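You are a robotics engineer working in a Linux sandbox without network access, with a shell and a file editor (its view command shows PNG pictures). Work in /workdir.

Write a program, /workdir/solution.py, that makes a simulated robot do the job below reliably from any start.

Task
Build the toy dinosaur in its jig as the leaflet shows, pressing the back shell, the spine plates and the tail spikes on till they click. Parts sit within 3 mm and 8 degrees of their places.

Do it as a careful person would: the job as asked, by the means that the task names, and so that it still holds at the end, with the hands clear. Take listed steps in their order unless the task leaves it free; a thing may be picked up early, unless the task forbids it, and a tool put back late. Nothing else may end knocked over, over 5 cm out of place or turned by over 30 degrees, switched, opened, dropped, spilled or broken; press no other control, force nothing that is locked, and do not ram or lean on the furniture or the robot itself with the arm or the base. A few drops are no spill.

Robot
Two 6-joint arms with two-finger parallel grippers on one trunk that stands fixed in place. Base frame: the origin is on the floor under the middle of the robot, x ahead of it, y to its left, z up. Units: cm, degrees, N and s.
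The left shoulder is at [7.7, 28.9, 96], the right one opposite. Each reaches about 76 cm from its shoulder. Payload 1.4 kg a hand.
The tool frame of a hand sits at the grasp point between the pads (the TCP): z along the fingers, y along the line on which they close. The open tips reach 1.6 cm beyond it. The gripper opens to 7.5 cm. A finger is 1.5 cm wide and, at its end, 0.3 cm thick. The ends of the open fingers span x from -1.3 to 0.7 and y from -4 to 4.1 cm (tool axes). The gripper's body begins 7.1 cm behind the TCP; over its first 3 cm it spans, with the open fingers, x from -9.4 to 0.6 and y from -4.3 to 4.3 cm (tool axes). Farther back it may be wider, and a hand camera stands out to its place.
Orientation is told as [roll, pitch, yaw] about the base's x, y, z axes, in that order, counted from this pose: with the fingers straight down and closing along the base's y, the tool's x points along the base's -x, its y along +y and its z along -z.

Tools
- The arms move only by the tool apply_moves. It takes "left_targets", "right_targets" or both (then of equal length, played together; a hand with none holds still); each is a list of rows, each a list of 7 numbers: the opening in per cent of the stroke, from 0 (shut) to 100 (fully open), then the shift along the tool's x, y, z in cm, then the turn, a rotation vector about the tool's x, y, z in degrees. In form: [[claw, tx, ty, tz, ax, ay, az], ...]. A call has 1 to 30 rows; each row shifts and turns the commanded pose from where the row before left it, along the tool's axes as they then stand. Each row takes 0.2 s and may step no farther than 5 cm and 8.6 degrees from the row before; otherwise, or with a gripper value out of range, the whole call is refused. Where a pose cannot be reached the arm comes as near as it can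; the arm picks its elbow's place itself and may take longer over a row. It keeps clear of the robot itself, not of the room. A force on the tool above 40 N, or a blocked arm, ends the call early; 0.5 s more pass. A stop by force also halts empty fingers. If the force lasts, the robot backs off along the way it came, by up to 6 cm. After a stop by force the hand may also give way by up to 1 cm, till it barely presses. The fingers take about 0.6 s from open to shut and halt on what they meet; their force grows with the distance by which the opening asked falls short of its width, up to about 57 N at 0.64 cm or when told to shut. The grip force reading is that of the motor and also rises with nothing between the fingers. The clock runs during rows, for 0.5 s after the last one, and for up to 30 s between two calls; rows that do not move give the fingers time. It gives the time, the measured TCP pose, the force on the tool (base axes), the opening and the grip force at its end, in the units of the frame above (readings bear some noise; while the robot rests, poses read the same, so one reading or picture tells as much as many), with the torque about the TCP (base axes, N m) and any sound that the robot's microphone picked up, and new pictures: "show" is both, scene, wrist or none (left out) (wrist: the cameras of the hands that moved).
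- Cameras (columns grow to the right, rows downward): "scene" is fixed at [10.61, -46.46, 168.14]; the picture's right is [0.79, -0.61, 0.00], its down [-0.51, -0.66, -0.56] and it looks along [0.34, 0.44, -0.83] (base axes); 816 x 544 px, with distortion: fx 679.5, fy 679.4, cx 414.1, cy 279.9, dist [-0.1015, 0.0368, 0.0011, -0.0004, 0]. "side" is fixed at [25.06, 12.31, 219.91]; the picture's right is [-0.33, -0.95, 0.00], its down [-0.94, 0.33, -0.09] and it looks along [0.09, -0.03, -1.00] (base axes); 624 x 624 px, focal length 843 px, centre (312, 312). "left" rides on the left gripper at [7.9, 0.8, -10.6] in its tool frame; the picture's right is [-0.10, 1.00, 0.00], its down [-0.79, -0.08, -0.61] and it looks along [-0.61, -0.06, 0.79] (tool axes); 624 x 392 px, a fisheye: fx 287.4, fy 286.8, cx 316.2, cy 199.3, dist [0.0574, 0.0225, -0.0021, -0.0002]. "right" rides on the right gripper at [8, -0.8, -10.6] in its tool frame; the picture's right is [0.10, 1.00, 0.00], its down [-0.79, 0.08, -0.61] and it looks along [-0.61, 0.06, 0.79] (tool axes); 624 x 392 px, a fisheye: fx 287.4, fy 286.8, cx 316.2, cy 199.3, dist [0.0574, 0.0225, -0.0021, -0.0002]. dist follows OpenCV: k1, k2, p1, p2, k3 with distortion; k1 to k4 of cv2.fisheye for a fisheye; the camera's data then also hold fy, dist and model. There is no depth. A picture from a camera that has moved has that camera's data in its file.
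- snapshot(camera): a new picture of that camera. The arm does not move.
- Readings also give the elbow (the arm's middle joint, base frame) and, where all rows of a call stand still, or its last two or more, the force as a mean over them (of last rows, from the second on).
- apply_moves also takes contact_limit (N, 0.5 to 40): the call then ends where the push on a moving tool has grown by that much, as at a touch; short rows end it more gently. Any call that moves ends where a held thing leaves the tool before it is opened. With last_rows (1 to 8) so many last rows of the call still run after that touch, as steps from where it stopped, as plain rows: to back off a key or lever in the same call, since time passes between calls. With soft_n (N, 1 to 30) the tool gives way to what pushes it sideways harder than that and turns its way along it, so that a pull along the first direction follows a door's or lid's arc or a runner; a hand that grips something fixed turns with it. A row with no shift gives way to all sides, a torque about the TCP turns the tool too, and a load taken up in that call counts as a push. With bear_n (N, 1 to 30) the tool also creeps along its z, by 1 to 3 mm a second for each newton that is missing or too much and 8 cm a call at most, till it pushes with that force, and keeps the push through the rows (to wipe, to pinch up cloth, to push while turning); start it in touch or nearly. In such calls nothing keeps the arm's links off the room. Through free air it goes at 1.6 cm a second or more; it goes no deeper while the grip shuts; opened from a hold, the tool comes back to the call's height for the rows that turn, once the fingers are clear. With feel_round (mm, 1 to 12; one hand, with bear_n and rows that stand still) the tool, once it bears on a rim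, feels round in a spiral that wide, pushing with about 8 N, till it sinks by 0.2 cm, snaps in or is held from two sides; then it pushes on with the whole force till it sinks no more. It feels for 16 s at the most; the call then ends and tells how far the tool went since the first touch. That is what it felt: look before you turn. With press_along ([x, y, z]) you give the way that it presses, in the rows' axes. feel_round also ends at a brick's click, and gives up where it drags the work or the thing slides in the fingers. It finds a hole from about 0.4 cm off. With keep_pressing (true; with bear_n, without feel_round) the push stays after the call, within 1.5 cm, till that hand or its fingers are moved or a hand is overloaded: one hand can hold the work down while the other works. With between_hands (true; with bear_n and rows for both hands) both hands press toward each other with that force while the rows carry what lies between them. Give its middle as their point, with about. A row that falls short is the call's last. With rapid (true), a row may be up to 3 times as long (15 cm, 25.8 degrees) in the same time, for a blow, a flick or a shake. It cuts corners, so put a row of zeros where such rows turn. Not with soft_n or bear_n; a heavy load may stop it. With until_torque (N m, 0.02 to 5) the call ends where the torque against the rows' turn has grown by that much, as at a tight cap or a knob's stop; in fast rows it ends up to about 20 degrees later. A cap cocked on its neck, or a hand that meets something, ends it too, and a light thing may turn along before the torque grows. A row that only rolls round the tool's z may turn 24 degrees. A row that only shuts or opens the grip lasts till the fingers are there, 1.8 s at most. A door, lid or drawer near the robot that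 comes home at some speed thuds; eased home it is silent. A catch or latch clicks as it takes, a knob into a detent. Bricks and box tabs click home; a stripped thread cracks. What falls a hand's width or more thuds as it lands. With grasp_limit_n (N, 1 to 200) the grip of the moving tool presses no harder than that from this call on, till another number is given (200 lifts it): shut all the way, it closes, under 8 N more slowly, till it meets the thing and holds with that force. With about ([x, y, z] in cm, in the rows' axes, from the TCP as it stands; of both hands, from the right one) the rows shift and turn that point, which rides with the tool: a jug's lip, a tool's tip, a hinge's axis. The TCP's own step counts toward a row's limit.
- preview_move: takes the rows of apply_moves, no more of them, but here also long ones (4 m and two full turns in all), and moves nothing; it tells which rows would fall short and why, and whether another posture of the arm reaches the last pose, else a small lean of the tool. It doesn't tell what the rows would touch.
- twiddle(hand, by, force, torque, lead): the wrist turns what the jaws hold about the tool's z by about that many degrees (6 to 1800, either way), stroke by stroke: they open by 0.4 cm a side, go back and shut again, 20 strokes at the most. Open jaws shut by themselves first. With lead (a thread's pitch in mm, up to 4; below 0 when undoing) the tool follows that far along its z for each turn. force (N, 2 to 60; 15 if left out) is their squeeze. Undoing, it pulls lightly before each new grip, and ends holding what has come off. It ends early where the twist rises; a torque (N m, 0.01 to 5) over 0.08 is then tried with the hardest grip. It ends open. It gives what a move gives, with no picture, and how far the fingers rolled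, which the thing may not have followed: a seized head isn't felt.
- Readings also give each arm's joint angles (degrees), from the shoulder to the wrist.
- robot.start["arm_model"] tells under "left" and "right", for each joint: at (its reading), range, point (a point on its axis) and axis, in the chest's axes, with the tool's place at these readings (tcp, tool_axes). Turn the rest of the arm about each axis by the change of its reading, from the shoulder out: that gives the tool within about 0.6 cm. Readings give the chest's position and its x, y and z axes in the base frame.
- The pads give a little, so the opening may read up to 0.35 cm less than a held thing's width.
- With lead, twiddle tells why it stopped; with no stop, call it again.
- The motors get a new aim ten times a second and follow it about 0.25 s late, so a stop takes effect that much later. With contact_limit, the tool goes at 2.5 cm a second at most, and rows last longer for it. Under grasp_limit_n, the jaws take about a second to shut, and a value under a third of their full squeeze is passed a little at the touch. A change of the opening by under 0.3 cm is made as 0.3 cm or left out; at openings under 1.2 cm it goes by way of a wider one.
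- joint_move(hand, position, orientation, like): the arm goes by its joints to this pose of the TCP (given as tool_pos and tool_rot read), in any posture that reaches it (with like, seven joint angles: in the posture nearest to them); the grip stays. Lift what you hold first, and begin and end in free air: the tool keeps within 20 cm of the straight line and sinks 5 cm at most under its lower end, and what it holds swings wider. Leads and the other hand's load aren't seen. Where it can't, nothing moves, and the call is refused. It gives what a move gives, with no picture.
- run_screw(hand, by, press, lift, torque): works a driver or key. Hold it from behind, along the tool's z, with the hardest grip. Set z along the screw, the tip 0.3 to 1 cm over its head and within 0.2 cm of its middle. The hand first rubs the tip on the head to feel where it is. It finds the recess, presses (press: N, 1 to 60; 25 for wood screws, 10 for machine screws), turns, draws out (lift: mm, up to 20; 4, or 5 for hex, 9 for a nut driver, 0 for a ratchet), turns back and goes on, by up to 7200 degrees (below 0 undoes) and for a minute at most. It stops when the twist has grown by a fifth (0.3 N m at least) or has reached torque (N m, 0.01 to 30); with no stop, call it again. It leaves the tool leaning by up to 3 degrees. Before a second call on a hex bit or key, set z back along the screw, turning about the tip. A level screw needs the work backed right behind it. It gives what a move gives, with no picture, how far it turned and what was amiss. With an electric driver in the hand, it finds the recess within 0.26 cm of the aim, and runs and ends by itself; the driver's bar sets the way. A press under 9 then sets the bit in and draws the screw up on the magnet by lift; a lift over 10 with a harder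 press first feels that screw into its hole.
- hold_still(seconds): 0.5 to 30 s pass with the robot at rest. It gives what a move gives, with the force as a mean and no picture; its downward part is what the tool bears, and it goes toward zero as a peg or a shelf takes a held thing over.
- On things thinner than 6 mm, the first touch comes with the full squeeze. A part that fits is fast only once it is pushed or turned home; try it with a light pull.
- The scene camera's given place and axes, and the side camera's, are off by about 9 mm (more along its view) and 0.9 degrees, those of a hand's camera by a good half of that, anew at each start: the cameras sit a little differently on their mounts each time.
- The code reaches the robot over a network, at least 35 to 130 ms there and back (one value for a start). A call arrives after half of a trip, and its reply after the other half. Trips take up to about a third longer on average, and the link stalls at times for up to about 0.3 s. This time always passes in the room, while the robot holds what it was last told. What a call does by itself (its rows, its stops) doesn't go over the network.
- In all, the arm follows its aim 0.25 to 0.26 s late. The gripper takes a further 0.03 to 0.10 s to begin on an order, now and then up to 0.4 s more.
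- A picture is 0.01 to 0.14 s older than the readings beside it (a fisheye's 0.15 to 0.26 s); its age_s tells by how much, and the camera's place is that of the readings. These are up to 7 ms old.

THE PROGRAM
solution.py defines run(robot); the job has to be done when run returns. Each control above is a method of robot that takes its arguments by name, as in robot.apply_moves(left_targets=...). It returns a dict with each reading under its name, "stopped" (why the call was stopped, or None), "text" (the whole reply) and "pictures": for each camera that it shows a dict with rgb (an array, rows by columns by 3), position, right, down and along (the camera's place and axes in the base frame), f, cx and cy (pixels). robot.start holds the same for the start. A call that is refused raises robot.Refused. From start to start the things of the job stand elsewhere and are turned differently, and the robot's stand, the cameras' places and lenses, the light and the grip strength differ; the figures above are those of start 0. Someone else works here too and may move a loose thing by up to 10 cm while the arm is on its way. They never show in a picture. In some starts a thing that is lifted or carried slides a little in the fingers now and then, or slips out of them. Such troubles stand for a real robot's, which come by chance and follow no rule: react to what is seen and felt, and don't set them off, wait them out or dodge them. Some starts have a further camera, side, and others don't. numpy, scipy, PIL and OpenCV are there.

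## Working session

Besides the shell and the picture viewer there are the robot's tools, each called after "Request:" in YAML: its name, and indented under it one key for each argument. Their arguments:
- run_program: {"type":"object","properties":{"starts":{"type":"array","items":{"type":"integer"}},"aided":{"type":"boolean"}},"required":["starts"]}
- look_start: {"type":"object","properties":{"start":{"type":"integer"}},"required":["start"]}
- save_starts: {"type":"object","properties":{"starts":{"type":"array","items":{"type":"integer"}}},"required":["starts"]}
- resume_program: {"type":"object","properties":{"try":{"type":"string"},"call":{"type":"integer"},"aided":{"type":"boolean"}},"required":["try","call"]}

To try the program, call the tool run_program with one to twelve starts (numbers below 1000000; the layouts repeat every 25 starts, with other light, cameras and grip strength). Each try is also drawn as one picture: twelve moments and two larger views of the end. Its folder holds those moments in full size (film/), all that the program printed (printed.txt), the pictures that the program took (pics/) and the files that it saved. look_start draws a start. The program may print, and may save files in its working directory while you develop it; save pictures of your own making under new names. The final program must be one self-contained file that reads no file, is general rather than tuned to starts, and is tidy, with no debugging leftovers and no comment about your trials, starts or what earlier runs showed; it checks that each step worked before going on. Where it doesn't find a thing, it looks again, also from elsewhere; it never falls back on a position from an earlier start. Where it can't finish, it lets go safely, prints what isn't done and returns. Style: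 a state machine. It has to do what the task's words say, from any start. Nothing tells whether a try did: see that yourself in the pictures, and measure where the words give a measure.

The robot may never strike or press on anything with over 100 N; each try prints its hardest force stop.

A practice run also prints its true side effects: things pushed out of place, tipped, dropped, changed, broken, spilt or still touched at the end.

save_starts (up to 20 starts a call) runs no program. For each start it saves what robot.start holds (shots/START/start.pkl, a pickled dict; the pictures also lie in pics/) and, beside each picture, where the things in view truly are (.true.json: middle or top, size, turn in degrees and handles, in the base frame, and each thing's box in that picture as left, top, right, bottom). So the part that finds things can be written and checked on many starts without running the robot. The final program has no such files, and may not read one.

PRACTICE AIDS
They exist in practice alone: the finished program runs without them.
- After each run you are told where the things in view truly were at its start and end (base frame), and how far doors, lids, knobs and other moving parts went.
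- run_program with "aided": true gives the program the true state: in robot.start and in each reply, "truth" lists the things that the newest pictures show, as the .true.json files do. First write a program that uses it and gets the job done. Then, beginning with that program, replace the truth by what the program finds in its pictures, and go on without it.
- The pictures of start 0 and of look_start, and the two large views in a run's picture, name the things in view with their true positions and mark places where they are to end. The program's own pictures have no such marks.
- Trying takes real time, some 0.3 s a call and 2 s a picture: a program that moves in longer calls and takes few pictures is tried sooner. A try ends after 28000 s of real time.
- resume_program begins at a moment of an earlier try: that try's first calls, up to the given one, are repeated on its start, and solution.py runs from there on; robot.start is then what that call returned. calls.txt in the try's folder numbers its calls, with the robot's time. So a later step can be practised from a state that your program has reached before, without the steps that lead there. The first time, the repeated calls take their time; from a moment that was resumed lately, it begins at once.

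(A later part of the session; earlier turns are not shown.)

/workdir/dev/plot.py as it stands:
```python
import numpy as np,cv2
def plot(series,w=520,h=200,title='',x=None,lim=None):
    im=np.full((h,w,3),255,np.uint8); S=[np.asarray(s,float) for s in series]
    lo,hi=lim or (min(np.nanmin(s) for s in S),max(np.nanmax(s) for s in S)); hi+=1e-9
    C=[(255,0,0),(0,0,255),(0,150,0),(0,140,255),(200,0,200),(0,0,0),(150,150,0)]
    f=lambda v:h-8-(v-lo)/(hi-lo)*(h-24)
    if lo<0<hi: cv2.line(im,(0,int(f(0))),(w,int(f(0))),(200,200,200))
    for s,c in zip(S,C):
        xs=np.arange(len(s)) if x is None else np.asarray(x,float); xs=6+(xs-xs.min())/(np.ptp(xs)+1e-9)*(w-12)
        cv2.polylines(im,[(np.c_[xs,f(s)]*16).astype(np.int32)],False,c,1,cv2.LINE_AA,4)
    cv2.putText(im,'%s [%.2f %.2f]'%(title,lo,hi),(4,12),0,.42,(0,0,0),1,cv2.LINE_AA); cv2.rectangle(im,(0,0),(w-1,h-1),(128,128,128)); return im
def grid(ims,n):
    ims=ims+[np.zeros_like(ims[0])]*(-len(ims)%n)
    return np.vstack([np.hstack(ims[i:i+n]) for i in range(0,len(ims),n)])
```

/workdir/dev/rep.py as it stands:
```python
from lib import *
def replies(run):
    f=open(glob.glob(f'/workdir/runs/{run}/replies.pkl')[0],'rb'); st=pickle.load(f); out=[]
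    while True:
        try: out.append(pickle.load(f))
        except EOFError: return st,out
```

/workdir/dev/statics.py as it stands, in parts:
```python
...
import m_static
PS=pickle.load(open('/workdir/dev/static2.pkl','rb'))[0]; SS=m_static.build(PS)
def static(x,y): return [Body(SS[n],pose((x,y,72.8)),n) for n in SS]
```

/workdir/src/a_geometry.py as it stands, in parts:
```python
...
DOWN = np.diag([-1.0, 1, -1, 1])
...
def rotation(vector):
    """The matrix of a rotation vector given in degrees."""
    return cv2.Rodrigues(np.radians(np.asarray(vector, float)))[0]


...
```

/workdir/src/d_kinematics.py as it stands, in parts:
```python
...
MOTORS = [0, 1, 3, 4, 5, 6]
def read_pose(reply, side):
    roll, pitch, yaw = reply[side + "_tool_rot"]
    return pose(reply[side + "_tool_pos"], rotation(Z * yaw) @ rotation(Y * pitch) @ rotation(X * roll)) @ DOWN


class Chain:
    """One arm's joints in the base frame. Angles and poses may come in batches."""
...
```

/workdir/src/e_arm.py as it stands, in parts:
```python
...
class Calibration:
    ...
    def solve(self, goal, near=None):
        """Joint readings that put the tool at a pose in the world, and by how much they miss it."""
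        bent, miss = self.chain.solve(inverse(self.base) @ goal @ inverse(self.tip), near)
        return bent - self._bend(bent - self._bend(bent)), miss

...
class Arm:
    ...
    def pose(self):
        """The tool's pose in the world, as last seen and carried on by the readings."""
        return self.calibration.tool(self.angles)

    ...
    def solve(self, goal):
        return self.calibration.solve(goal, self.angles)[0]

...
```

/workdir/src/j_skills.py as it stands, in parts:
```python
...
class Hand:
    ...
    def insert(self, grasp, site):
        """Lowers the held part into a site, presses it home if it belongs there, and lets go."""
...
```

View /workdir/runs/016_start26/film.png

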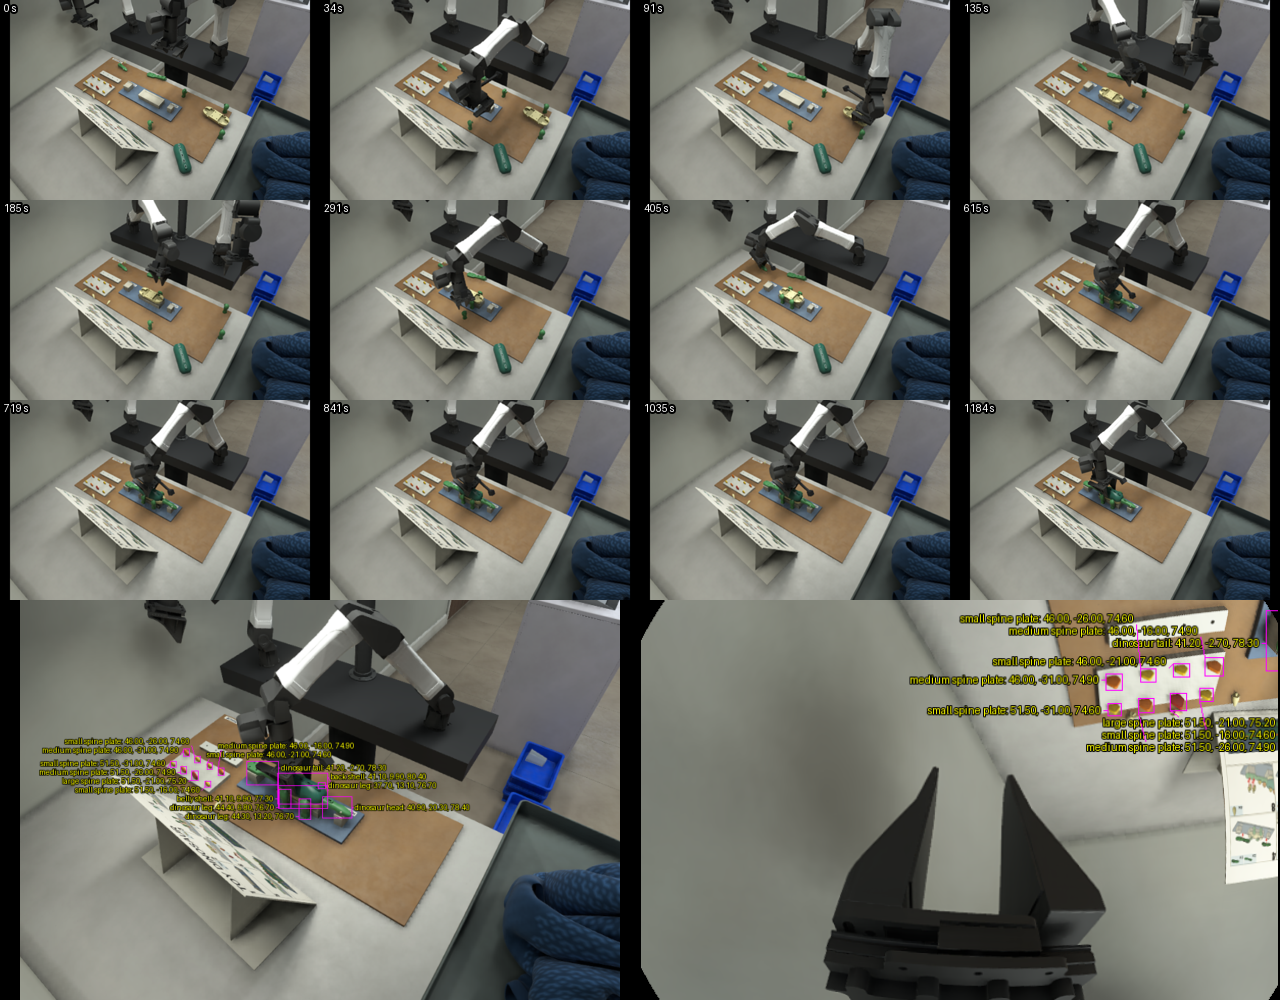

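```bash
cd /workdir; sed -n '17,$p' runs/016_start26/log.txt | cut -c1-170 | head -75; wc -l runs/016_start26/log.txt
```

```text
50 66s PLAN belly shell left cost 0.0 from [-9.  33.2  1.3] to belly shell [0.  0.  5.9] grasp [ 0.   0.  -0.6] [[-1.0, 0.0, 0.0], [0.0, 0.0, -1.0]]
50 66s STATE fetch cpu 14
54 84s  look#54 0.78 [0.7 -0.7 0.0|0.1 0.1 -0.1] | belly 0.76 [-0.4 0.9 -0.4|0.0 0.8 -0.1]
59 88s  look#59 0.82 [-0.0 -0.3 0.0|0.0 -0.0 -0.0] | belly 0.79 [0.2 -0.1 0.1|0.1 -0.8 -0.1]
60 89s   at grasp [-0.0 0.3 -0.2|0.2 0.1 -0.3]
61 91s   width 5.33 of 5.4 force 52.1
62 92s  look#62 0.81 [-0.0 0.1 -0.1|0.1 0.0 0.0] | belly 0.79 [-0.5 -0.0 0.0|-0.0 -0.0 -0.0]
62 92s   grasp [0.3 -0.0 -0.8|0.2 0.2 -0.2] glimpse 0.79 [0.0 0.0 -0.0|0.0 0.0 -0.0]
66 95s  look#66 0.93 [0.6 -0.1 -0.1|0.0 -0.1 -0.0]
66 95s   held 0.79 [0.0 -0.0 0.0|-0.0 0.1 0.0] w 5.33
66 95s STATE deliver cpu 14
68 102s  look#68 0.85 [0.8 1.0 0.2|-0.1 0.2 0.1]
68 102s   held 0.71 [-0.0 0.0 0.1|0.1 0.1 -0.0] w 5.33
72 105s  look#72 0.81 [-0.2 0.7 -0.1|0.1 0.0 0.0]
72 105s   held 0.74 [-0.0 -0.0 0.1|0.0 0.0 -0.0] w 5.33
85 115s   descent -17,5,9 8,-11,9 24,-20,7 12,-10,5 -5,3,3 -11,6,1 -17,10,-0 -3,6,-1 [-0.3 0.6 -0.7|0.1 0.0 0.1]
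87 116s   seated [-0.3 0.5 -0.6|0.1 0.0 0.1]
93 121s  look#93 0.78 [0.4 0.6 -0.1|0.1 -0.0 -0.0] | belly 0.76 [-0.3 1.0 -0.4|0.4 -0.5 0.2]
93 121s STATE choose cpu 15
93 121s PLAN leg right cost 1.4 from [-13.   12.7   2.8] to leg [-2.8  3.3  1. ] grasp [0.89 0.   4.2 ] [[0.87, 0.0, -0.5], [-0.5, 0.0, -0.87]]
93 121s STATE fetch cpu 16
98 137s  look#98 0.81 [-0.6 0.5 0.9|0.3 -0.1 0.1] | leg 0.87 [0.3 -0.3 0.0|0.3 0.1 -2.6]
106 144s  look#106 0.69 [0.1 0.6 0.4|0.2 0.0 -0.0] | leg 0.80 [-0.2 -0.1 -0.0|-0.2 0.1 2.1]
110 147s   at grasp [-0.2 0.5 0.1|-0.2 -0.1 0.2]
111 148s   width 2.44 of 2.58 force 52.3
112 149s  look#112 0.68 [-0.8 0.3 -0.5|-0.0 -0.0 0.1] | leg 0.71 [-0.3 0.7 0.1|-0.3 -0.9 0.8]
112 149s   grasp [-0.4 -0.1 -0.1|0.4 -0.0 -0.9] glimpse 0.72 [-0.5 0.1 0.5|0.3 1.0 -0.0]
117 153s  look#117 0.74 [-0.1 0.1 -0.4|0.0 -0.1 -0.0]
117 153s   held 0.75 [-0.2 0.0 0.2|-0.0 -0.8 0.1] w 2.44
117 153s STATE deliver cpu 17
119 158s  look#119 0.65 [-0.5 1.3 0.3|0.3 0.2 0.1] | belly 0.63 [-0.8 -0.5 0.1|-0.4 0.0 0.1]
119 158s   held 0.70 [0.5 -0.0 -1.0|-0.6 -0.1 -0.3] w 2.44
125 163s  look#125 0.63 [0.1 0.5 0.9|0.1 -0.1 -0.0] | belly 0.60 [-0.2 -0.0 -0.1|0.0 0.2 0.0]
125 163s   held 0.60 [-0.2 0.1 0.7|-0.4 0.2 -0.0] w 2.43
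142 176s   descent 4,-23,13 10,-10,14 20,11,13 -5,-13,11 11,23,10 7,16,8 5,16,7 0,9,5 -10,-7,2 -7,0,1 -7,-3,0 -8,-1,-0 [-0.8 -0.1 -0.0|-0.0 0.0 0.2]
144 178s   seated [-0.4 -0.1 0.6|-0.0 -0.0 0.1]
152 185s  look#152 0.69 [0.7 -0.0 -0.4|0.0 0.0 -0.0] | leg 0.69 [0.3 -0.2 0.1|0.0 -1.0 1.1]
152 185s STATE choose cpu 17
152 185s PLAN leg left cost 0.0 from [-15.6  35.3   2.9] to leg [2.6 3.3 1. ] grasp [0.89 0.   4.2 ] [[-1.0, 0.0, 0.0], [0.0, 0.0, -1.0]]
152 185s STATE fetch cpu 18
156 196s  look#156 0.77 [0.0 -0.7 0.6|-0.1 -0.1 -0.0] | leg 0.85 [0.1 0.4 -0.2|0.2 -0.2 1.5]
162 201s  look#162 0.76 [-0.5 -0.2 0.1|-0.1 0.1 0.0] | leg 0.79 [0.0 0.0 -0.0|0.2 -0.1 -0.6]
164 203s   at grasp [0.1 -0.3 -0.7|-0.0 0.1 0.2]
165 204s   width 2.42 of 2.58 force 52.0
166 205s  look#166 0.77 [-0.1 -0.0 0.1|-0.0 0.1 0.0] | leg 0.75 [-0.1 -0.1 0.0|0.1 0.2 -1.0]
166 205s   grasp [-0.4 -0.0 -1.0|-0.1 -0.1 0.8] glimpse 0.77 [-0.4 -0.1 0.6|0.0 -0.2 0.0]
171 209s  look#171 0.71 [-0.0 -0.2 -0.2|0.0 -0.0 -0.1]
171 209s   held 0.79 [0.1 -0.0 -0.1|0.0 0.1 0.1] w 2.42
171 209s STATE deliver cpu 19
173 214s  look#173 0.83 [-0.2 -0.9 0.5|0.0 -0.1 0.0] | belly 0.83 [0.6 -0.1 0.2|0.0 -0.5 0.3]
173 214s   held 0.79 [0.2 0.0 -0.3|-0.0 0.2 -0.1] w 2.42
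179 219s  look#179 0.77 [-0.3 -0.4 0.3|-0.0 0.1 0.0] | belly 0.72 [0.1 -0.1 0.1|-0.2 -0.5 -0.0]
179 219s   held 0.76 [0.5 0.1 -0.7|-0.6 0.1 -0.3] w 2.42
196 232s   descent -6,-5,17 29,-20,15 6,-11,12 -10,-6,11 -7,-6,10 -5,-5,7 3,-5,6 13,-9,5 6,-2,3 -4,2,1 -5,3,-0 0,6,-0 [0.0 0.6 -0.4|-0.2 0.2 0.0]
198 234s   seated [1.9 -0.5 0.6|-0.4 -0.1 0.1]
206 240s  look#206 0.81 [0.0 -0.4 -0.4|0.0 -0.0 -0.1] | leg 0.87 [1.4 -0.7 -0.0|0.2 0.7 0.4]
206 240s STATE choose cpu 20
206 240s PLAN leg left cost 5.6 from [13.7  9.8  2.9] to None [10.8  4.5  0. ] grasp [0.89 0.   4.2 ] [[-0.97, 0.0, -0.26], [0.26, 0.0, -0.97]]
206 240s STATE fetch cpu 22
209 247s  look#209 0.76 [0.3 0.5 0.1|0.0 -0.1 0.2] | leg 0.88 [-0.3 -0.1 -0.2|-0.1 -0.0 3.4]
216 253s  look#216 0.76 [-0.3 0.4 0.4|0.0 0.0 -0.0] | leg 0.80 [0.0 0.6 0.0|0.1 -0.2 -0.7]
222 258s   at grasp [1.1 1.3 -0.1|0.2 -0.2 0.1]
223 259s   width 2.44 of 2.58 force 52.3
224 260s  look#224 0.75 [-0.2 0.2 -0.5|0.0 -0.0 0.1] | leg 0.71 [1.1 0.3 0.0|-1.1 1.4 -3.6]
224 260s   grasp [-0.5 -0.3 -0.1|2.8 0.8 3.1] glimpse 0.77 [1.0 0.3 -1.4|0.5 -0.5 -0.6]
229 264s  look#229 0.76 [0.1 -0.4 -0.4|-0.1 -0.0 -0.0]
229 264s   held 0.76 [-0.6 -0.1 1.3|-0.1 -0.9 -0.1] w 2.44
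229 264s STATE deliver cpu 23
231 268s  look#231 0.66 [2.0 1.2 -0.4|-0.2 0.0 0.2]
231 268s   held 0.72 [-0.9 -0.1 1.4|0.0 -0.4 0.1] w 2.44
236 273s  look#236 0.69 [-0.2 -0.2 -0.2|-0.0 0.1 0.0]
236 273s   held 0.68 [-0.3 -0.0 0.6|-0.1 0.0 0.4] w 2.44
240 276s   down [0.3 -0.7 -0.5|-0.0 0.1 -0.1]
247 283s  look#247 0.68 [0.9 0.5 -0.7|-0.0 -0.0 0.1] | leg 0.85 [1.8 1.0 -0.0|-0.6 0.4 2.6]
247 283s STATE choose cpu 23
402 runs/016_start26/log.txt
```

```bash
cd /workdir && grep -E "descent|MISHAP|PLAN|seated" runs/016_start26/log.txt | sed -n '8,42p' | cut -c1-190; grep -n "PLAN back" runs/016_start26/log.txt
```

```text
196 232s   descent -6,-5,17 29,-20,15 6,-11,12 -10,-6,11 -7,-6,10 -5,-5,7 3,-5,6 13,-9,5 6,-2,3 -4,2,1 -5,3,-0 0,6,-0 [0.0 0.6 -0.4|-0.2 0.2 0.0]
198 234s   seated [1.9 -0.5 0.6|-0.4 -0.1 0.1]
206 240s PLAN leg left cost 5.6 from [13.7  9.8  2.9] to None [10.8  4.5  0. ] grasp [0.89 0.   4.2 ] [[-0.97, 0.0, -0.26], [0.26, 0.0, -0.97]]
247 283s PLAN leg left cost 1.4 from [10.7  4.1  2.8] to leg [-2.7 -3.2  0.9] grasp [0.89 0.   4.2 ] [[0.92, 0.0, -0.38], [-0.38, 0.0, -0.92]]
291 328s   descent -3,0,14 -3,1,14 9,-8,14 -0,0,11 -6,7,7 1,6,6 -5,10,5 -3,8,4 -7,8,3 5,-2,3 5,-7,2 10,-9,2 [1.0 -0.9 2.0|-0.2 -0.1 0.0]
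293 329s   seated [1.1 -1.0 2.4|-0.2 -0.2 0.0]
301 336s PLAN leg left cost 2.6 from [-1.  39.8  2. ] to leg [ 2.7 -3.1  0.9] grasp [0.89 0.   4.2 ] [[-0.87, 0.0, -0.5], [0.5, 0.0, -0.87]]
352 384s   descent -4,0,14 -6,0,15 6,-13,14 19,-19,12 -4,-4,9 1,-4,7 -0,-3,6 -4,6,3 -4,6,3 -2,5,3 11,-3,1 13,-2,1 [1.3 -0.2 1.1|-0.1 -0.4 0.1]
354 386s   seated [1.4 -0.3 1.4|-0.1 -0.4 0.1]
362 392s PLAN head left cost 0.9 from [-12.1 -32.2   1.3] to head [0.1 7.  4.2] grasp [2.9 0.  1.3] [[0.87, 0.0, -0.5], [-0.5, 0.0, -0.87]]
405 436s   descent -11,-1,16 9,-3,17 52,-7,17 -3,0,14 -12,2,12 12,-2,11 23,-6,9 1,-4,4 2,-0,4 -1,1,2 -5,1,2 -4,1,1 -7,1,-1 [-0.7 0.1 -0.7|-0.0 0.2 0.1]
407 438s   seated [-0.5 0.1 -0.5|-0.0 0.1 0.1]
413 443s PLAN tail left cost 1.0 from [-17.1  -9.1   1.3] to tail [-0.  -6.6  4.1] grasp [3.  0.  1.1] [[-1.0, 0.0, 0.0], [0.0, 0.0, -1.0]]
455 482s   descent -0,15,18 4,8,17 5,1,13 -8,15,15 18,-17,13 10,-8,12 4,1,9 -12,13,5 10,-10,4 16,-15,3 15,-15,3 8,-9,2 -3,3,2 [-0.3 0.3 2.4|-0.1 -0.0 -0.1]
457 483s   seated [-0.8 0.7 5.8|0.1 0.1 -0.0]
463 488s PLAN back shell left cost 2.1 from [18.6 30.6  1.4] to back shell [0.  0.1 5.9] grasp [0.  0.  0.7] [[-0.92, 0.0, -0.38], [0.38, 0.0, -0.92]]
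475 505s MISHAP the back is not where it should be
482 513s PLAN back shell left cost 2.5 from [18.6 30.5  1.4] to back shell [0.  0.1 5.9] grasp [0.  0.  0.7] [[-0.87, 0.0, -0.5], [0.5, 0.0, -0.87]]
520 553s   descent 1,-1,9 16,-9,9 12,-3,7 11,-5,7 13,-8,6 14,-9,6 [1.4 -0.9 6.1|-0.3 -0.0 0.2]
531 562s   descent -0,-4,9 -1,-0,9 15,-7,7 13,-6,7 14,-4,6 15,-8,6 [1.5 -0.8 6.2|-0.2 -0.4 0.1]
543 572s   descent -5,7,10 11,1,10 15,-3,10 31,-10,9 [3.1 -1.0 9.4|-0.6 -0.6 -0.0]
554 580s   descent 11,-21,11 18,-23,10 22,-26,10 [2.2 -2.6 10.3|-0.5 -0.4 -0.0]
566 590s   descent 9,-18,10 8,-19,10 7,-19,10 8,-22,9 [0.8 -2.2 9.3|-0.4 -0.6 -0.1]
578 600s   descent 21,-4,10 22,-3,10 24,-5,10 26,-7,10 [2.6 -0.7 9.5|-0.4 -0.3 0.1]
590 610s   descent -6,-0,10 -5,-1,10 -5,-0,10 12,-7,9 [1.2 -0.7 9.3|-0.3 -0.6 0.1]
603 620s   descent 18,-15,10 17,-15,10 20,-15,9 21,-17,8 27,-20,8 [2.7 -2.0 7.7|-0.6 -0.6 0.1]
616 630s   descent -3,9,9 -7,11,9 -3,14,9 2,9,8 8,6,8 [0.8 0.6 7.8|-0.3 -0.4 0.0]
629 640s   descent 4,-7,9 12,-15,9 19,-19,8 20,-24,8 24,-28,7 [2.4 -2.8 7.1|-0.3 -0.5 -0.1]
641 650s   descent -10,-20,9 -7,-21,9 -3,-23,9 12,-29,9 [1.2 -2.9 8.7|-0.1 -0.3 -0.0]
654 660s   descent 2,6,9 4,5,9 19,0,9 31,-4,8 31,-1,8 [3.1 -0.1 8.2|-0.5 -0.2 0.0]
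666 670s   descent -12,14,9 -12,15,9 -6,11,9 -5,1,9 [-0.5 0.1 8.6|0.1 -0.4 -0.0]
680 681s   descent 10,5,9 14,2,9 32,-1,8 33,-2,8 33,-5,7 36,-6,6 [3.6 -0.6 6.3|-0.4 -0.5 0.2]
682 682s MISHAP the back does not go in
702 700s   descent 17,-15,9 16,-17,9 14,-16,9 15,-12,9 [1.5 -1.2 8.6|-0.4 -0.5 -0.0]
713 708s   descent -3,-3,10 6,-4,10 6,-7,9 9,-12,9 [0.9 -1.2 8.7|-0.3 -0.2 0.0]
168:463 488s PLAN back shell left cost 2.1 from [18.6 30.6  1.4] to back shell [0.  0.1 5.9] grasp [0.  0.  0.7] [[-0.92, 0.0, -0.38], [0.38, 0.0, -0.92]]
179:482 513s PLAN back shell left cost 2.5 from [18.6 30.5  1.4] to back shell [0.  0.1 5.9] grasp [0.  0.  0.7] [[-0.87, 0.0, -0.5], [0.5, 0.0, -0.87]]
398:1290 1172s PLAN back shell left cost 0.2 from [0.1 0.  7.5] to back shell [0.1 0.3 5.9] grasp [0.  0.  0.7] [[1.0, 0.0, 0.0], [0.0, 0.0, -1.0]]
```

```bash
cd /workdir && n=$(grep -n "PLAN back" runs/016_start26/log.txt | head -1| cut -d: -f1); sed -n "$n,+26p" runs/016_start26/log.txt | cut -c1-170; tail -12 runs/016_start26/log.txt | cut -c1-170; ls runs/016_start26/pics | tail -3
```

```text
463 488s PLAN back shell left cost 2.1 from [18.6 30.6  1.4] to back shell [0.  0.1 5.9] grasp [0.  0.  0.7] [[-0.92, 0.0, -0.38], [0.38, 0.0, -0.92]]
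463 488s STATE fetch cpu 34
466 498s  look#466 0.79 [0.7 2.3 -0.9|0.3 -0.2 0.1] | back 0.75 [-0.6 1.5 -1.0|0.1 0.6 -0.1]
475 505s  look#475 0.91 [1.1 -0.2 1.4|-0.1 -0.2 0.0] | back 0.38 [0.0 0.0 0.0|0.0 0.0 0.0]
475 505s MISHAP the back is not where it should be
475 505s STATE recover cpu 34
479 508s STATE choose cpu 34
479 508s STATE search cpu 34
482 513s  look#482 0.84 [-0.5 -0.7 -0.3|-0.1 0.1 -0.1]
482 513s found [('back', array([18.6, 30.5,  1.4]), np.float64(0.94))] missing []
482 513s STATE choose cpu 35
482 513s PLAN back shell left cost 2.5 from [18.6 30.5  1.4] to back shell [0.  0.1 5.9] grasp [0.  0.  0.7] [[-0.87, 0.0, -0.5], [0.5, 0.0, -0.87]]
482 513s STATE fetch cpu 36
485 519s  look#485 0.78 [0.7 0.9 0.7|0.2 -0.2 -0.0] | back 0.75 [-1.2 0.3 0.7|0.2 -0.4 0.4]
493 526s  look#493 0.55 [1.1 -0.6 0.7|-0.1 -0.2 -0.0] | back 0.45 [0.2 -0.4 0.4|0.2 -0.1 -0.0]
495 527s   at grasp [-0.2 0.6 -0.1|-0.2 0.0 0.1]
496 528s   width 5.29 of 5.35 force 52.1
497 529s  look#497 0.55 [-0.3 0.2 0.1|-0.0 0.1 0.0] | back 0.45 [-1.0 0.7 0.4|0.7 1.0 0.0]
497 529s   grasp [-0.1 0.2 -1.0|-1.1 -0.1 0.5] glimpse 0.45 [0.0 0.0 -0.0|-0.0 0.0 -0.0]
503 535s  look#503 0.92 [-0.4 -0.0 -0.3|-0.0 0.1 0.0]
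503 535s   held 0.51 [-0.1 -0.3 0.3|0.5 0.2 -0.0] w 5.29
503 535s STATE deliver cpu 37
505 541s  look#505 0.86 [0.5 0.1 0.3|0.0 -0.1 0.2] | belly 0.83 [0.8 0.1 -0.2|-0.6 -0.8 0.2]
505 541s   held 0.33 [-0.3 -0.4 0.5|0.5 0.2 0.1] w 5.29
511 546s  look#511 0.76 [-0.3 -0.2 0.4|-0.0 -0.1 -0.0] | belly 0.50 [0.3 1.0 0.0|0.5 0.2 0.3]
511 546s   held 0.36 [0.1 -0.4 0.0|1.2 -0.0 -0.7] w 5.29
520 553s   descent 1,-1,9 16,-9,9 12,-3,7 11,-5,7 13,-8,6 14,-9,6 [1.4 -0.9 6.1|-0.3 -0.0 0.2]
1280 1163s   ! apply_moves None snap 
1280 1163s   press 26 [-4.1 3.2 -6.0|0.9 1.1 0.1] [-1.1, -0.6, 24.5] snap
1281 1164s   press 30 [-5.4 4.0 -10.0|1.2 1.6 0.1] [-0.2, -0.7, 27.5] None
1282 1165s   ! apply_moves None pop 
1283 1166s   seated [0.5 -1.4 1.9|-0.5 0.4 0.1]
1290 1172s  look#1290 0.65 [-0.7 -0.4 -0.3|0.1 0.1 -0.0] | back 0.45 [0.1 -2.6 0.8|-1.3 0.5 0.4]
1290 1172s STATE choose cpu 62
1290 1172s PLAN back shell left cost 0.2 from [0.1 0.  7.5] to back shell [0.1 0.3 5.9] grasp [0.  0.  0.7] [[1.0, 0.0, 0.0], [0.0, 0.0, -1.0]]
1290 1172s STATE fetch cpu 63
1293 1178s  look#1293 0.62 [-0.0 0.4 -0.2|-0.1 0.1 0.0] | back 0.43 [0.4 1.3 0.3|1.0 -0.7 0.1]
1301 1184s  look#1301 0.85 [-0.5 0.0 0.5|0.1 0.1 -0.0] | back 0.30 [0.0 0.0 0.0|0.0 0.0 0.0]
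1301 1184s MISHAP the back is not where it should be
985_left.png
999_left.json
999_left.png
```

```bash
cd /workdir && grep -E "descent" runs/016_start26/log.txt | sed -n '22,70p' | awk '{print $1, $(NF-5), $(NF-4), $(NF-3), $(NF-2), $(NF-1), $NF}' | tr '\n' ';' | cut -c1-2000; echo; tail -24 runs/016_start26/log.txt | head -15 | cut -c1-170; python3 - <<'E'
import sys; sys.path.insert(0,'/workdir/dev')
from rep import *
st,out=replies('016_start26')
for i in (1279,1281): print(out[i][2]['text'][-420:])
E
```

```text
702 15,-12,9 [1.5 -1.2 8.6|-0.4 -0.5 -0.0];713 9,-12,9 [0.9 -1.2 8.7|-0.3 -0.2 0.0];725 7,4,9 [0.7 0.4 8.9|-0.2 -0.2 -0.1];731 5,-11,9 [0.5 -1.1 9.0|-0.3 -0.1 0.1];743 -1,-11,9 [-0.1 -1.1 8.7|-0.1 -0.2 0.1];756 16,5,8 [1.6 0.5 8.1|-0.2 -0.1 0.1];765 -3,4,9 [-0.3 0.4 8.6|-0.0 -0.2 0.1];778 14,-12,8 [1.4 -1.2 8.0|-0.1 -0.2 -0.0];789 -3,13,8 [-0.3 1.3 7.9|-0.1 -0.2 0.0];802 23,-36,7 [2.3 -3.6 7.2|-0.5 -0.1 0.0];814 1,-33,9 [0.1 -3.3 8.8|-0.4 -0.0 -0.2];827 3,26,7 [0.3 2.6 7.2|0.1 0.1 -0.1];841 -18,-24,6 [-1.8 -2.4 5.9|-0.6 -0.2 -0.2];853 37,-6,8 [3.7 -0.6 7.6|-0.2 -0.4 0.2];872 13,-12,6 [1.3 -1.2 5.9|-0.4 -0.1 0.0];887 16,-7,5 [1.6 -0.7 5.4|-0.2 -0.3 0.0];901 27,4,6 [2.7 0.4 5.6|-0.3 -0.5 0.1];914 11,-22,5 [1.1 -2.2 5.1|-0.3 -0.2 -0.0];928 -2,-11,6 [-0.2 -1.1 5.6|-0.0 -0.1 0.0];941 17,-1,7 [1.7 -0.1 7.3|-0.3 -0.2 0.1];954 14,-9,5 [1.4 -0.9 5.4|-0.3 -0.6 -0.0];967 26,-10,7 [2.6 -1.0 7.5|-0.1 -0.5 -0.0];979 16,3,6 [1.6 0.3 5.7|-0.3 -0.5 0.2];993 24,-32,6 [2.4 -3.2 6.5|-0.3 -0.4 -0.1];1006 4,-20,6 [0.4 -2.0 5.9|-0.2 -0.3 0.0];1017 22,20,6 [2.2 2.0 5.7|0.0 -0.4 0.1];1031 9,-20,6 [0.9 -2.0 6.4|-0.6 -0.7 -0.1];1045 30,-27,7 [3.0 -2.7 6.6|-0.7 -0.4 -0.1];1067 17,-4,10 [1.7 -0.4 10.4|-0.3 -0.4 0.1];1079 15,-12,9 [1.5 -1.2 9.4|-0.2 -0.4 -0.0];1091 35,-1,9 [3.5 -0.1 8.5|-0.5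 -0.6 0.4];1103 11,-19,9 [1.1 -1.9 8.9|-0.1 -0.3 -0.0];1115 11,-13,9 [1.1 -1.3 8.8|-0.3 -0.4 0.0];1127 17,-7,9 [1.7 -0.7 8.7|-0.4 -0.2 -0.1];1140 2,-14,8 [0.2 -1.4 7.5|-0.5 -0.2 -0.0];1153 25,-15,8 [2.5 -1.5 7.5|-0.1 -0.4 -0.0];1166 12,6,7 [1.2 0.6 7.5|-0.4 -0.5 0.0];1179 30,-24,8 [3.0 -2.4 7.6|-0.1 -0.6 -0.0];1192 10,-31,8 [1.0 -3.1 7.6|-0.3 -0.6 -0.0];1206 9,15,6 [0.9 1.5 5.5|-0.2 0.0 0.3];1220 -12,5,6 [-1.2 0.5 5.7|0.2 -0.3 0.0];1233 30,-7,8 [3.0 -0.7 7.9|-0.3 -0.1 0.1];1257 14,-9,6 [1.4 -0.9 5.6|-0.1 -0.2 -0.0];1273 -2,-2,2 [-0.2 -0.2 1.6|-0.3 0.0 0.0];

1241 1130s   held 0.34 [-0.5 -0.2 0.4|-1.3 -0.7 0.0] w 5.29
1246 1135s  look#1246 0.84 [-0.1 -0.2 0.5|0.1 -0.1 0.0] | belly 0.36 [0.0 0.0 0.0|0.0 0.0 0.0]
1246 1135s   held 0.28 [-0.6 -0.3 0.2|-1.4 -1.2 0.1] w 5.29
1257 1144s   descent -5,7,8 9,-0,8 19,-7,8 14,-6,6 15,-6,6 14,-9,6 [1.4 -0.9 5.6|-0.1 -0.2 -0.0]
1260 1146s  look#1260 0.80 [-0.3 0.5 -0.4|0.1 0.0 0.0] | belly 0.31 [0.0 0.0 0.0|0.0 0.0 0.0]
1260 1146s   held 0.27 [-0.9 -0.1 0.7|-1.9 -0.9 0.4] w 5.29
1273 1156s   descent -13,2,9 8,-8,9 4,-7,8 6,-9,5 6,-7,5 -4,-3,2 -2,-2,2 -2,-2,2 [-0.2 -0.2 1.6|-0.3 0.0 0.0]
1275 1158s   press 6 [-0.4 0.4 -1.0|0.2 0.2 -0.0] [0.6, -1.5, 6.7] None
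1276 1159s   press 10 [-0.7 0.8 -1.8|0.2 0.2 0.0] [0.0, -1.2, 10.8] None
1277 1160s   press 14 [-0.9 1.2 -2.2|0.4 0.4 0.1] [-1.9, 0.0, 14.8] None
1278 1161s   press 18 [-1.0 1.6 -3.1|0.5 0.4 0.0] [-0.4, -0.1, 17.0] None
1279 1162s   press 22 [-1.6 2.1 -3.9|0.6 0.5 0.1] [-0.4, -0.1, 21.3] None
1280 1163s   ! apply_moves None snap 
1280 1163s   press 26 [-4.1 3.2 -6.0|0.9 1.1 0.1] [-1.1, -0.6, 24.5] snap
1281 1164s   press 30 [-5.4 4.0 -10.0|1.2 1.6 0.1] [-0.2, -0.7, 27.5] None
1, -22.5, -30.1]
right_wrist_force: [0.4, 0.4, -0.4]
right_ft_torque: [0.03, -0.06, 0.0]
right_width: 3.44
right_grasp_force: 0.2
right_joint angles: [-30.4, -12.5, 0.0, 107.6, 62.5, 90.0, -0.3]
right_elbow: [2.79, -28.11, 121.8]
left joints allow a turn about the tool's z of: [50.0, -190.0]
chest position: [-0.03, -0.02, 95.99]
chest axes: [[1.0, 0.0, 0.0003], [0.0, 1.0, 0.0001], [-0.0003, -0.0001, 1.0]]
heard: snap
t_tool_rot: [-0.1, -22.5, -30.1]
right_wrist_force: [-0.1, 0.0, -0.1]
right_ft_torque: [0.0, -0.04, 0.01]
right_width: 3.44
right_grasp_force: 0.1
right_joint angles: [-30.4, -12.5, 0.0, 107.6, 62.5, 90.0, -0.3]
right_elbow: [2.79, -28.11, 121.8]
left joints allow a turn about the tool's z of: [50.0, -190.0]
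chest position: [0.0, -0.01, 95.99]
chest axes: [[1.0, 0.0, 0.0], [0.0, 1.0, 0.0], [0.0, 0.0, 1.0]]
heard: pop
```

```bash
cd /workdir && python3 - <<'E'
import cv2,numpy as np,sys
sys.path.insert(0,'dev'); from plot import grid
cv2.imwrite('v/a.png',grid([cv2.imread(f'runs/016_start26/pics/{n}_left.png') for n in (475,505,511,1290)],2))
E
```

```text
[ WARN:0@0.015] global loadsave.cpp:275 findDecoder imread_('runs/016_start26/pics/505_left.png'): can't open/read file: check file path/integrity
[ WARN:0@0.015] global loadsave.cpp:275 findDecoder imread_('runs/016_start26/pics/511_left.png'): can't open/read file: check file path/integrity
[ WARN:0@0.015] global loadsave.cpp:275 findDecoder imread_('runs/016_start26/pics/1290_left.png'): can't open/read file: check file path/integrity
Traceback (most recent call last):
  File "<stdin>", line 3, in <module>
  File "/workdir/dev/plot.py", line 14, in grid
    return np.vstack([np.hstack(ims[i:i+n]) for i in range(0,len(ims),n)])
                      ~~~~~~~~~^^^^^^^^^^^^
ValueError: all the input arrays must have same number of dimensions, but the array at index 0 has 3 dimension(s) and the array at index 1 has 1 dimension(s)
```

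View /workdir/v/a.png

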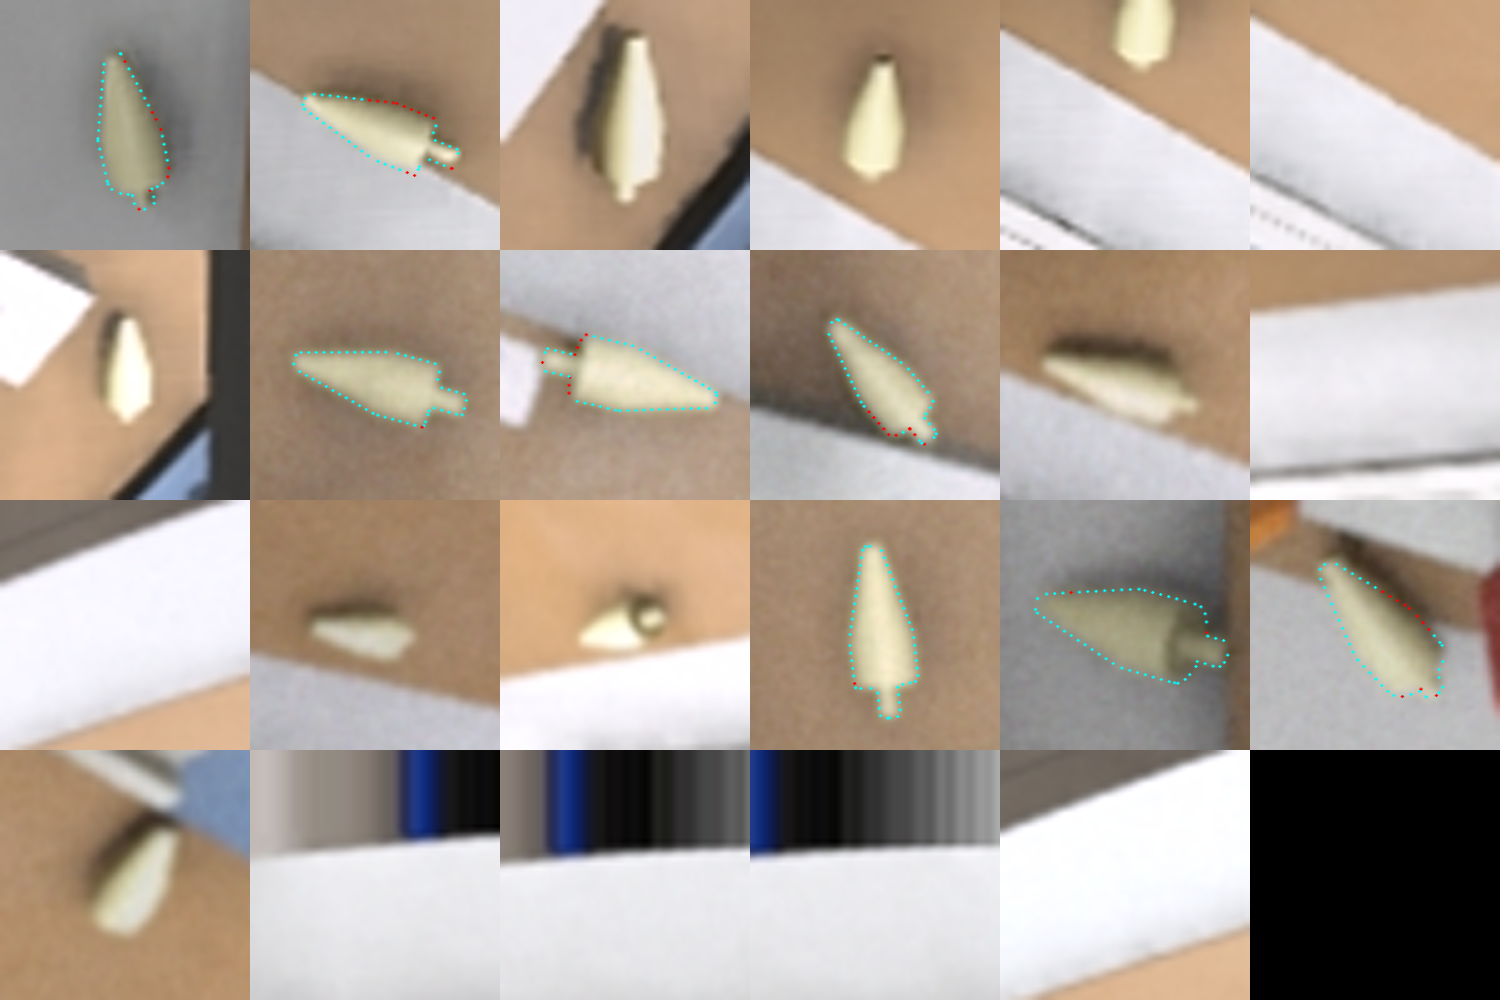

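```bash
cd /workdir && cat >> dev/rep.py <<'E'
def picture(out,n):
    p=dict(list(out[n-1][2]['pictures'].values())[0]); p['rgb']=cv2.imdecode(p['rgb'],1); return p
def joint_history(run,side):
    st,out=replies(run); ch=Chain(st,side); cmd=None; H=[]
    for i,(name,kw,r) in enumerate(out):
        if isinstance(r,str): continue
        q=ch.solve(read_pose(r,side),np.array(r[side+'_joint angles'])[MOTORS])[0]
        if name=='joint_move' and kw['hand']==side:
            ro,pi,ya=kw['orientation']; cmd=pose(kw['position'],rotation(Z*ya)@rotation(Y*pi)@rotation(X*ro))@DOWN; n=1
        elif side+'_targets' in kw and cmd is not None:
            n=0
            for row in kw[side+'_targets']: cmd=cmd@pose(row[1:4],rotation(row[4:])); n+=any(abs(v)>0 for v in row[1:])
        else: continue
        H.append((i+1,n,ch.solve(cmd,q)[0],q,r))
    return ch,H
if __name__=='__main__':
    from plot import grid
    st,out=replies(sys.argv[1]); ims=[picture(out,int(n))['rgb'][:,:,::-1] for n in sys.argv[2:]]
    cv2.imwrite('/workdir/v/a.png',grid(ims,min(len(ims),2 if len(ims)<5 else 3)))
E
cd dev; python3 rep.py 016_start26 475 505 511 1290; python3 - <<'E'
from rep import *
from plot import *
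ch,H=joint_history('016_start26','left')
H=[h for h in H if 384<=h[0]<=456]
C=np.array([h[2] for h in H]); Q=np.array([h[3] for h in H])
for h,p in zip(H[1:],H):
    if 391<=h[0]<=405 or 440<=h[0]<=456: print(h[0],h[1],'dc',(h[2]-p[2]).round(2),'dq',(h[3]-p[3]).round(2),'c-q',(h[2]-h[3]).round(2))
E
```

```text
391 1 dc [-0.01 -0.33  0.43  0.67  0.09  0.04] dq [ 0.    0.09  0.56  0.12  0.11 -0.12] c-q [ 0.06 -0.51  0.17  0.18  0.22  0.11]
392 1 dc [-0.01 -0.41 -0.49  0.43  0.03  0.11] dq [ 0.01 -0.05 -0.02  0.59  0.04  0.01] c-q [ 0.04 -0.87 -0.31  0.03  0.22  0.21]
393 1 dc [-0.02 -0.1  -0.45 -0.75  0.01  0.12] dq [ 0.01 -0.13 -0.16 -0.36 -0.02  0.07] c-q [ 0.01 -0.84 -0.6  -0.36  0.25  0.26]
394 1 dc [-0.04  0.37  0.06 -0.61  0.01  0.07] dq [-0.03  0.01 -0.22 -0.12  0.04 -0.04] c-q [ 0.   -0.48 -0.32 -0.85  0.22  0.37]
395 1 dc [-0.04  0.77  0.6  -0.4   0.01  0.08] dq [ 0.01  0.05  0.01 -1.09  0.11  0.35] c-q [-0.05  0.25  0.27 -0.15  0.12  0.1 ]
396 1 dc [-0.03  0.65  0.59  0.45 -0.12 -0.25] dq [ 0.04  0.    0.8   0.04 -0.    0.05] c-q [-0.12  0.89  0.06  0.25 -0.   -0.2 ]
397 1 dc [-0.05  0.4  -0.37 -0.23 -0.12 -0.35] dq [-0.09  0.29 -0.03  0.08 -0.03 -0.33] c-q [-0.08  1.   -0.28 -0.06 -0.09 -0.22]
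398 1 dc [-0.08  0.34 -0.14 -0.74 -0.1  -0.07] dq [-0.08  0.16 -0.05 -0.59 -0.05  0.08] c-q [-0.09  1.18 -0.37 -0.21 -0.15 -0.37]
399 1 dc [-0.07  0.36  0.12 -0.21 -0.07 -0.03] dq [ 0.02  0.36  0.04 -0.6  -0.08  0.02] c-q [-0.17  1.19 -0.3   0.17 -0.14 -0.42]
400 1 dc [-0.03  0.27  0.21  0.2  -0.02 -0.04] dq [-0.    0.79 -0.    0.01 -0.08 -0.4 ] c-q [-0.2   0.66 -0.08  0.36 -0.08 -0.07]
401 1 dc [-0.04 -0.5   0.39 -0.41  0.04  0.36] dq [-0.19  0.09 -0.2   0.28 -0.01 -0.16] c-q [-0.05  0.08  0.52 -0.33 -0.02  0.45]
402 1 dc [-0.03 -0.25  0.34 -0.56  0.07  0.49] dq [-0.01 -0.12  0.78 -1.11  0.04  0.57] c-q [-0.07 -0.05  0.08  0.21  0.01  0.36]
403 1 dc [ 0.04  0.49 -0.23  0.07  0.05 -0.01] dq [ 0.02  0.08 -0.08  0.16 -0.02  0.02] c-q [-0.05  0.35 -0.06  0.12  0.08  0.33]
404 1 dc [ 0.04  0.67  0.07 -0.48  0.06 -0.08] dq [-0.    0.19  0.05 -0.24 -0.   -0.  ] c-q [-0.01  0.83 -0.04 -0.12  0.13  0.25]
405 1 dc [ 0.03  0.24  0.14 -0.35  0.06 -0.08] dq [ 0.07  0.22  0.08 -0.23 -0.01  0.02] c-q [-0.04  0.85  0.01 -0.24  0.21  0.15]
440 1 dc [-0.03 -0.31  0.24 -0.05 -0.08 -0.14] dq [-0.05  0.06 -0.09  0.1  -0.07  0.05] c-q [-0.38 -1.73  1.09 -0.68  0.17 -0.51]
441 1 dc [-0.01 -0.34  0.29 -0.1  -0.05 -0.1 ] dq [-0.05 -0.66  0.35 -0.33  0.04 -0.06] c-q [-0.34 -1.41  1.03 -0.45  0.07 -0.56]
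442 1 dc [ 0.04 -0.01  0.11  0.26 -0.06 -0.09] dq [-0.07 -0.19  0.39 -0.05 -0.12 -0.47] c-q [-0.23 -1.24  0.75 -0.14  0.14 -0.18]
443 1 dc [ 0.12  0.37 -0.28  0.37 -0.01  0.35] dq [ 0.08 -0.03  0.06  0.32  0.09  0.08] c-q [-0.19 -0.83  0.41 -0.09  0.04  0.09]
444 1 dc [ 0.14  0.72 -0.02 -0.8  -0.03  0.29] dq [-0.01  0.14 -0.11 -0.17 -0.01  0.19] c-q [-0.04 -0.26  0.51 -0.71  0.03  0.19]
445 1 dc [ 0.11  0.45  0.43 -0.37 -0.04  0.12] dq [ 0.18 -0.12  1.03 -1.33 -0.03  0.28] c-q [-0.12  0.31 -0.09  0.25  0.02  0.03]
446 1 dc [ 0.16  0.28 -0.93  1.08 -0.02 -0.26] dq [ 0.05  0.02 -0.3   0.84  0.03 -0.24] c-q [-0.01  0.57 -0.72  0.49 -0.03  0.01]
447 1 dc [ 0.09  0.32 -0.02 -1.09 -0.03 -0.04] dq [ 0.04  0.2  -0.29 -0.76 -0.04  0.13] c-q [ 0.04  0.69 -0.46  0.16 -0.02 -0.16]
448 1 dc [ 0.03  0.27  0.47 -0.06 -0.02 -0.13] dq [-0.01  0.15  0.05  0.15 -0.05 -0.21] c-q [ 0.09  0.81 -0.05 -0.06  0.01 -0.08]
449 1 dc [ 0.03  0.24  0.63 -0.53  0.02  0.06] dq [ 0.02 -0.05  0.81 -0.69  0.07  0.02] c-q [ 0.1   1.1  -0.23  0.1  -0.05 -0.04]
450 1 dc [ 0.04  0.32 -0.48  0.02 -0.01  0.07] dq [ 0.02  0.6   0.03  0.01 -0.04  0.03] c-q [ 0.12  0.82 -0.74  0.12 -0.02 -0.  ]
451 1 dc [ 0.01  0.08 -0.3  -0.33 -0.01  0.04] dq [ 0.01  0.86 -1.6   0.6  -0.01  0.01] c-q [ 0.12  0.04  0.57 -0.81 -0.02  0.03]
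452 1 dc [ 0.   -1.4   1.51 -0.63  0.01  0.03] dq [-0.02 -0.31  0.73 -0.84 -0.02 -0.03] c-q [ 0.14 -1.05  1.35 -0.61  0.01  0.09]
453 1 dc [-0.   -0.09  0.53 -0.34  0.02  0.06] dq [ 0.02 -0.19  0.46 -0.41 -0.01  0.02] c-q [ 0.12 -0.95  1.43 -0.53  0.03  0.13]
454 1 dc [ 0.02  0.08  0.37 -0.25  0.02  0.05] dq [ 0.02 -0.77  1.54 -1.13  0.05  0.01] c-q [ 0.12 -0.1   0.26  0.34 -0.    0.16]
455 1 dc [-0.01  1.58 -1.04  1.09 -0.    0.04] dq [-0.06  0.36 -0.59  0.87 -0.04 -0.05] c-q [ 0.16  1.12 -0.19  0.57  0.04  0.25]
456 1 dc [-0.11 -1.24  0.21 -0.16 -0.01 -0.07] dq [ 0.03 -0.06 -0.54  0.74  0.01  0.04] c-q [ 0.02 -0.06  0.56 -0.33  0.02  0.14]
```

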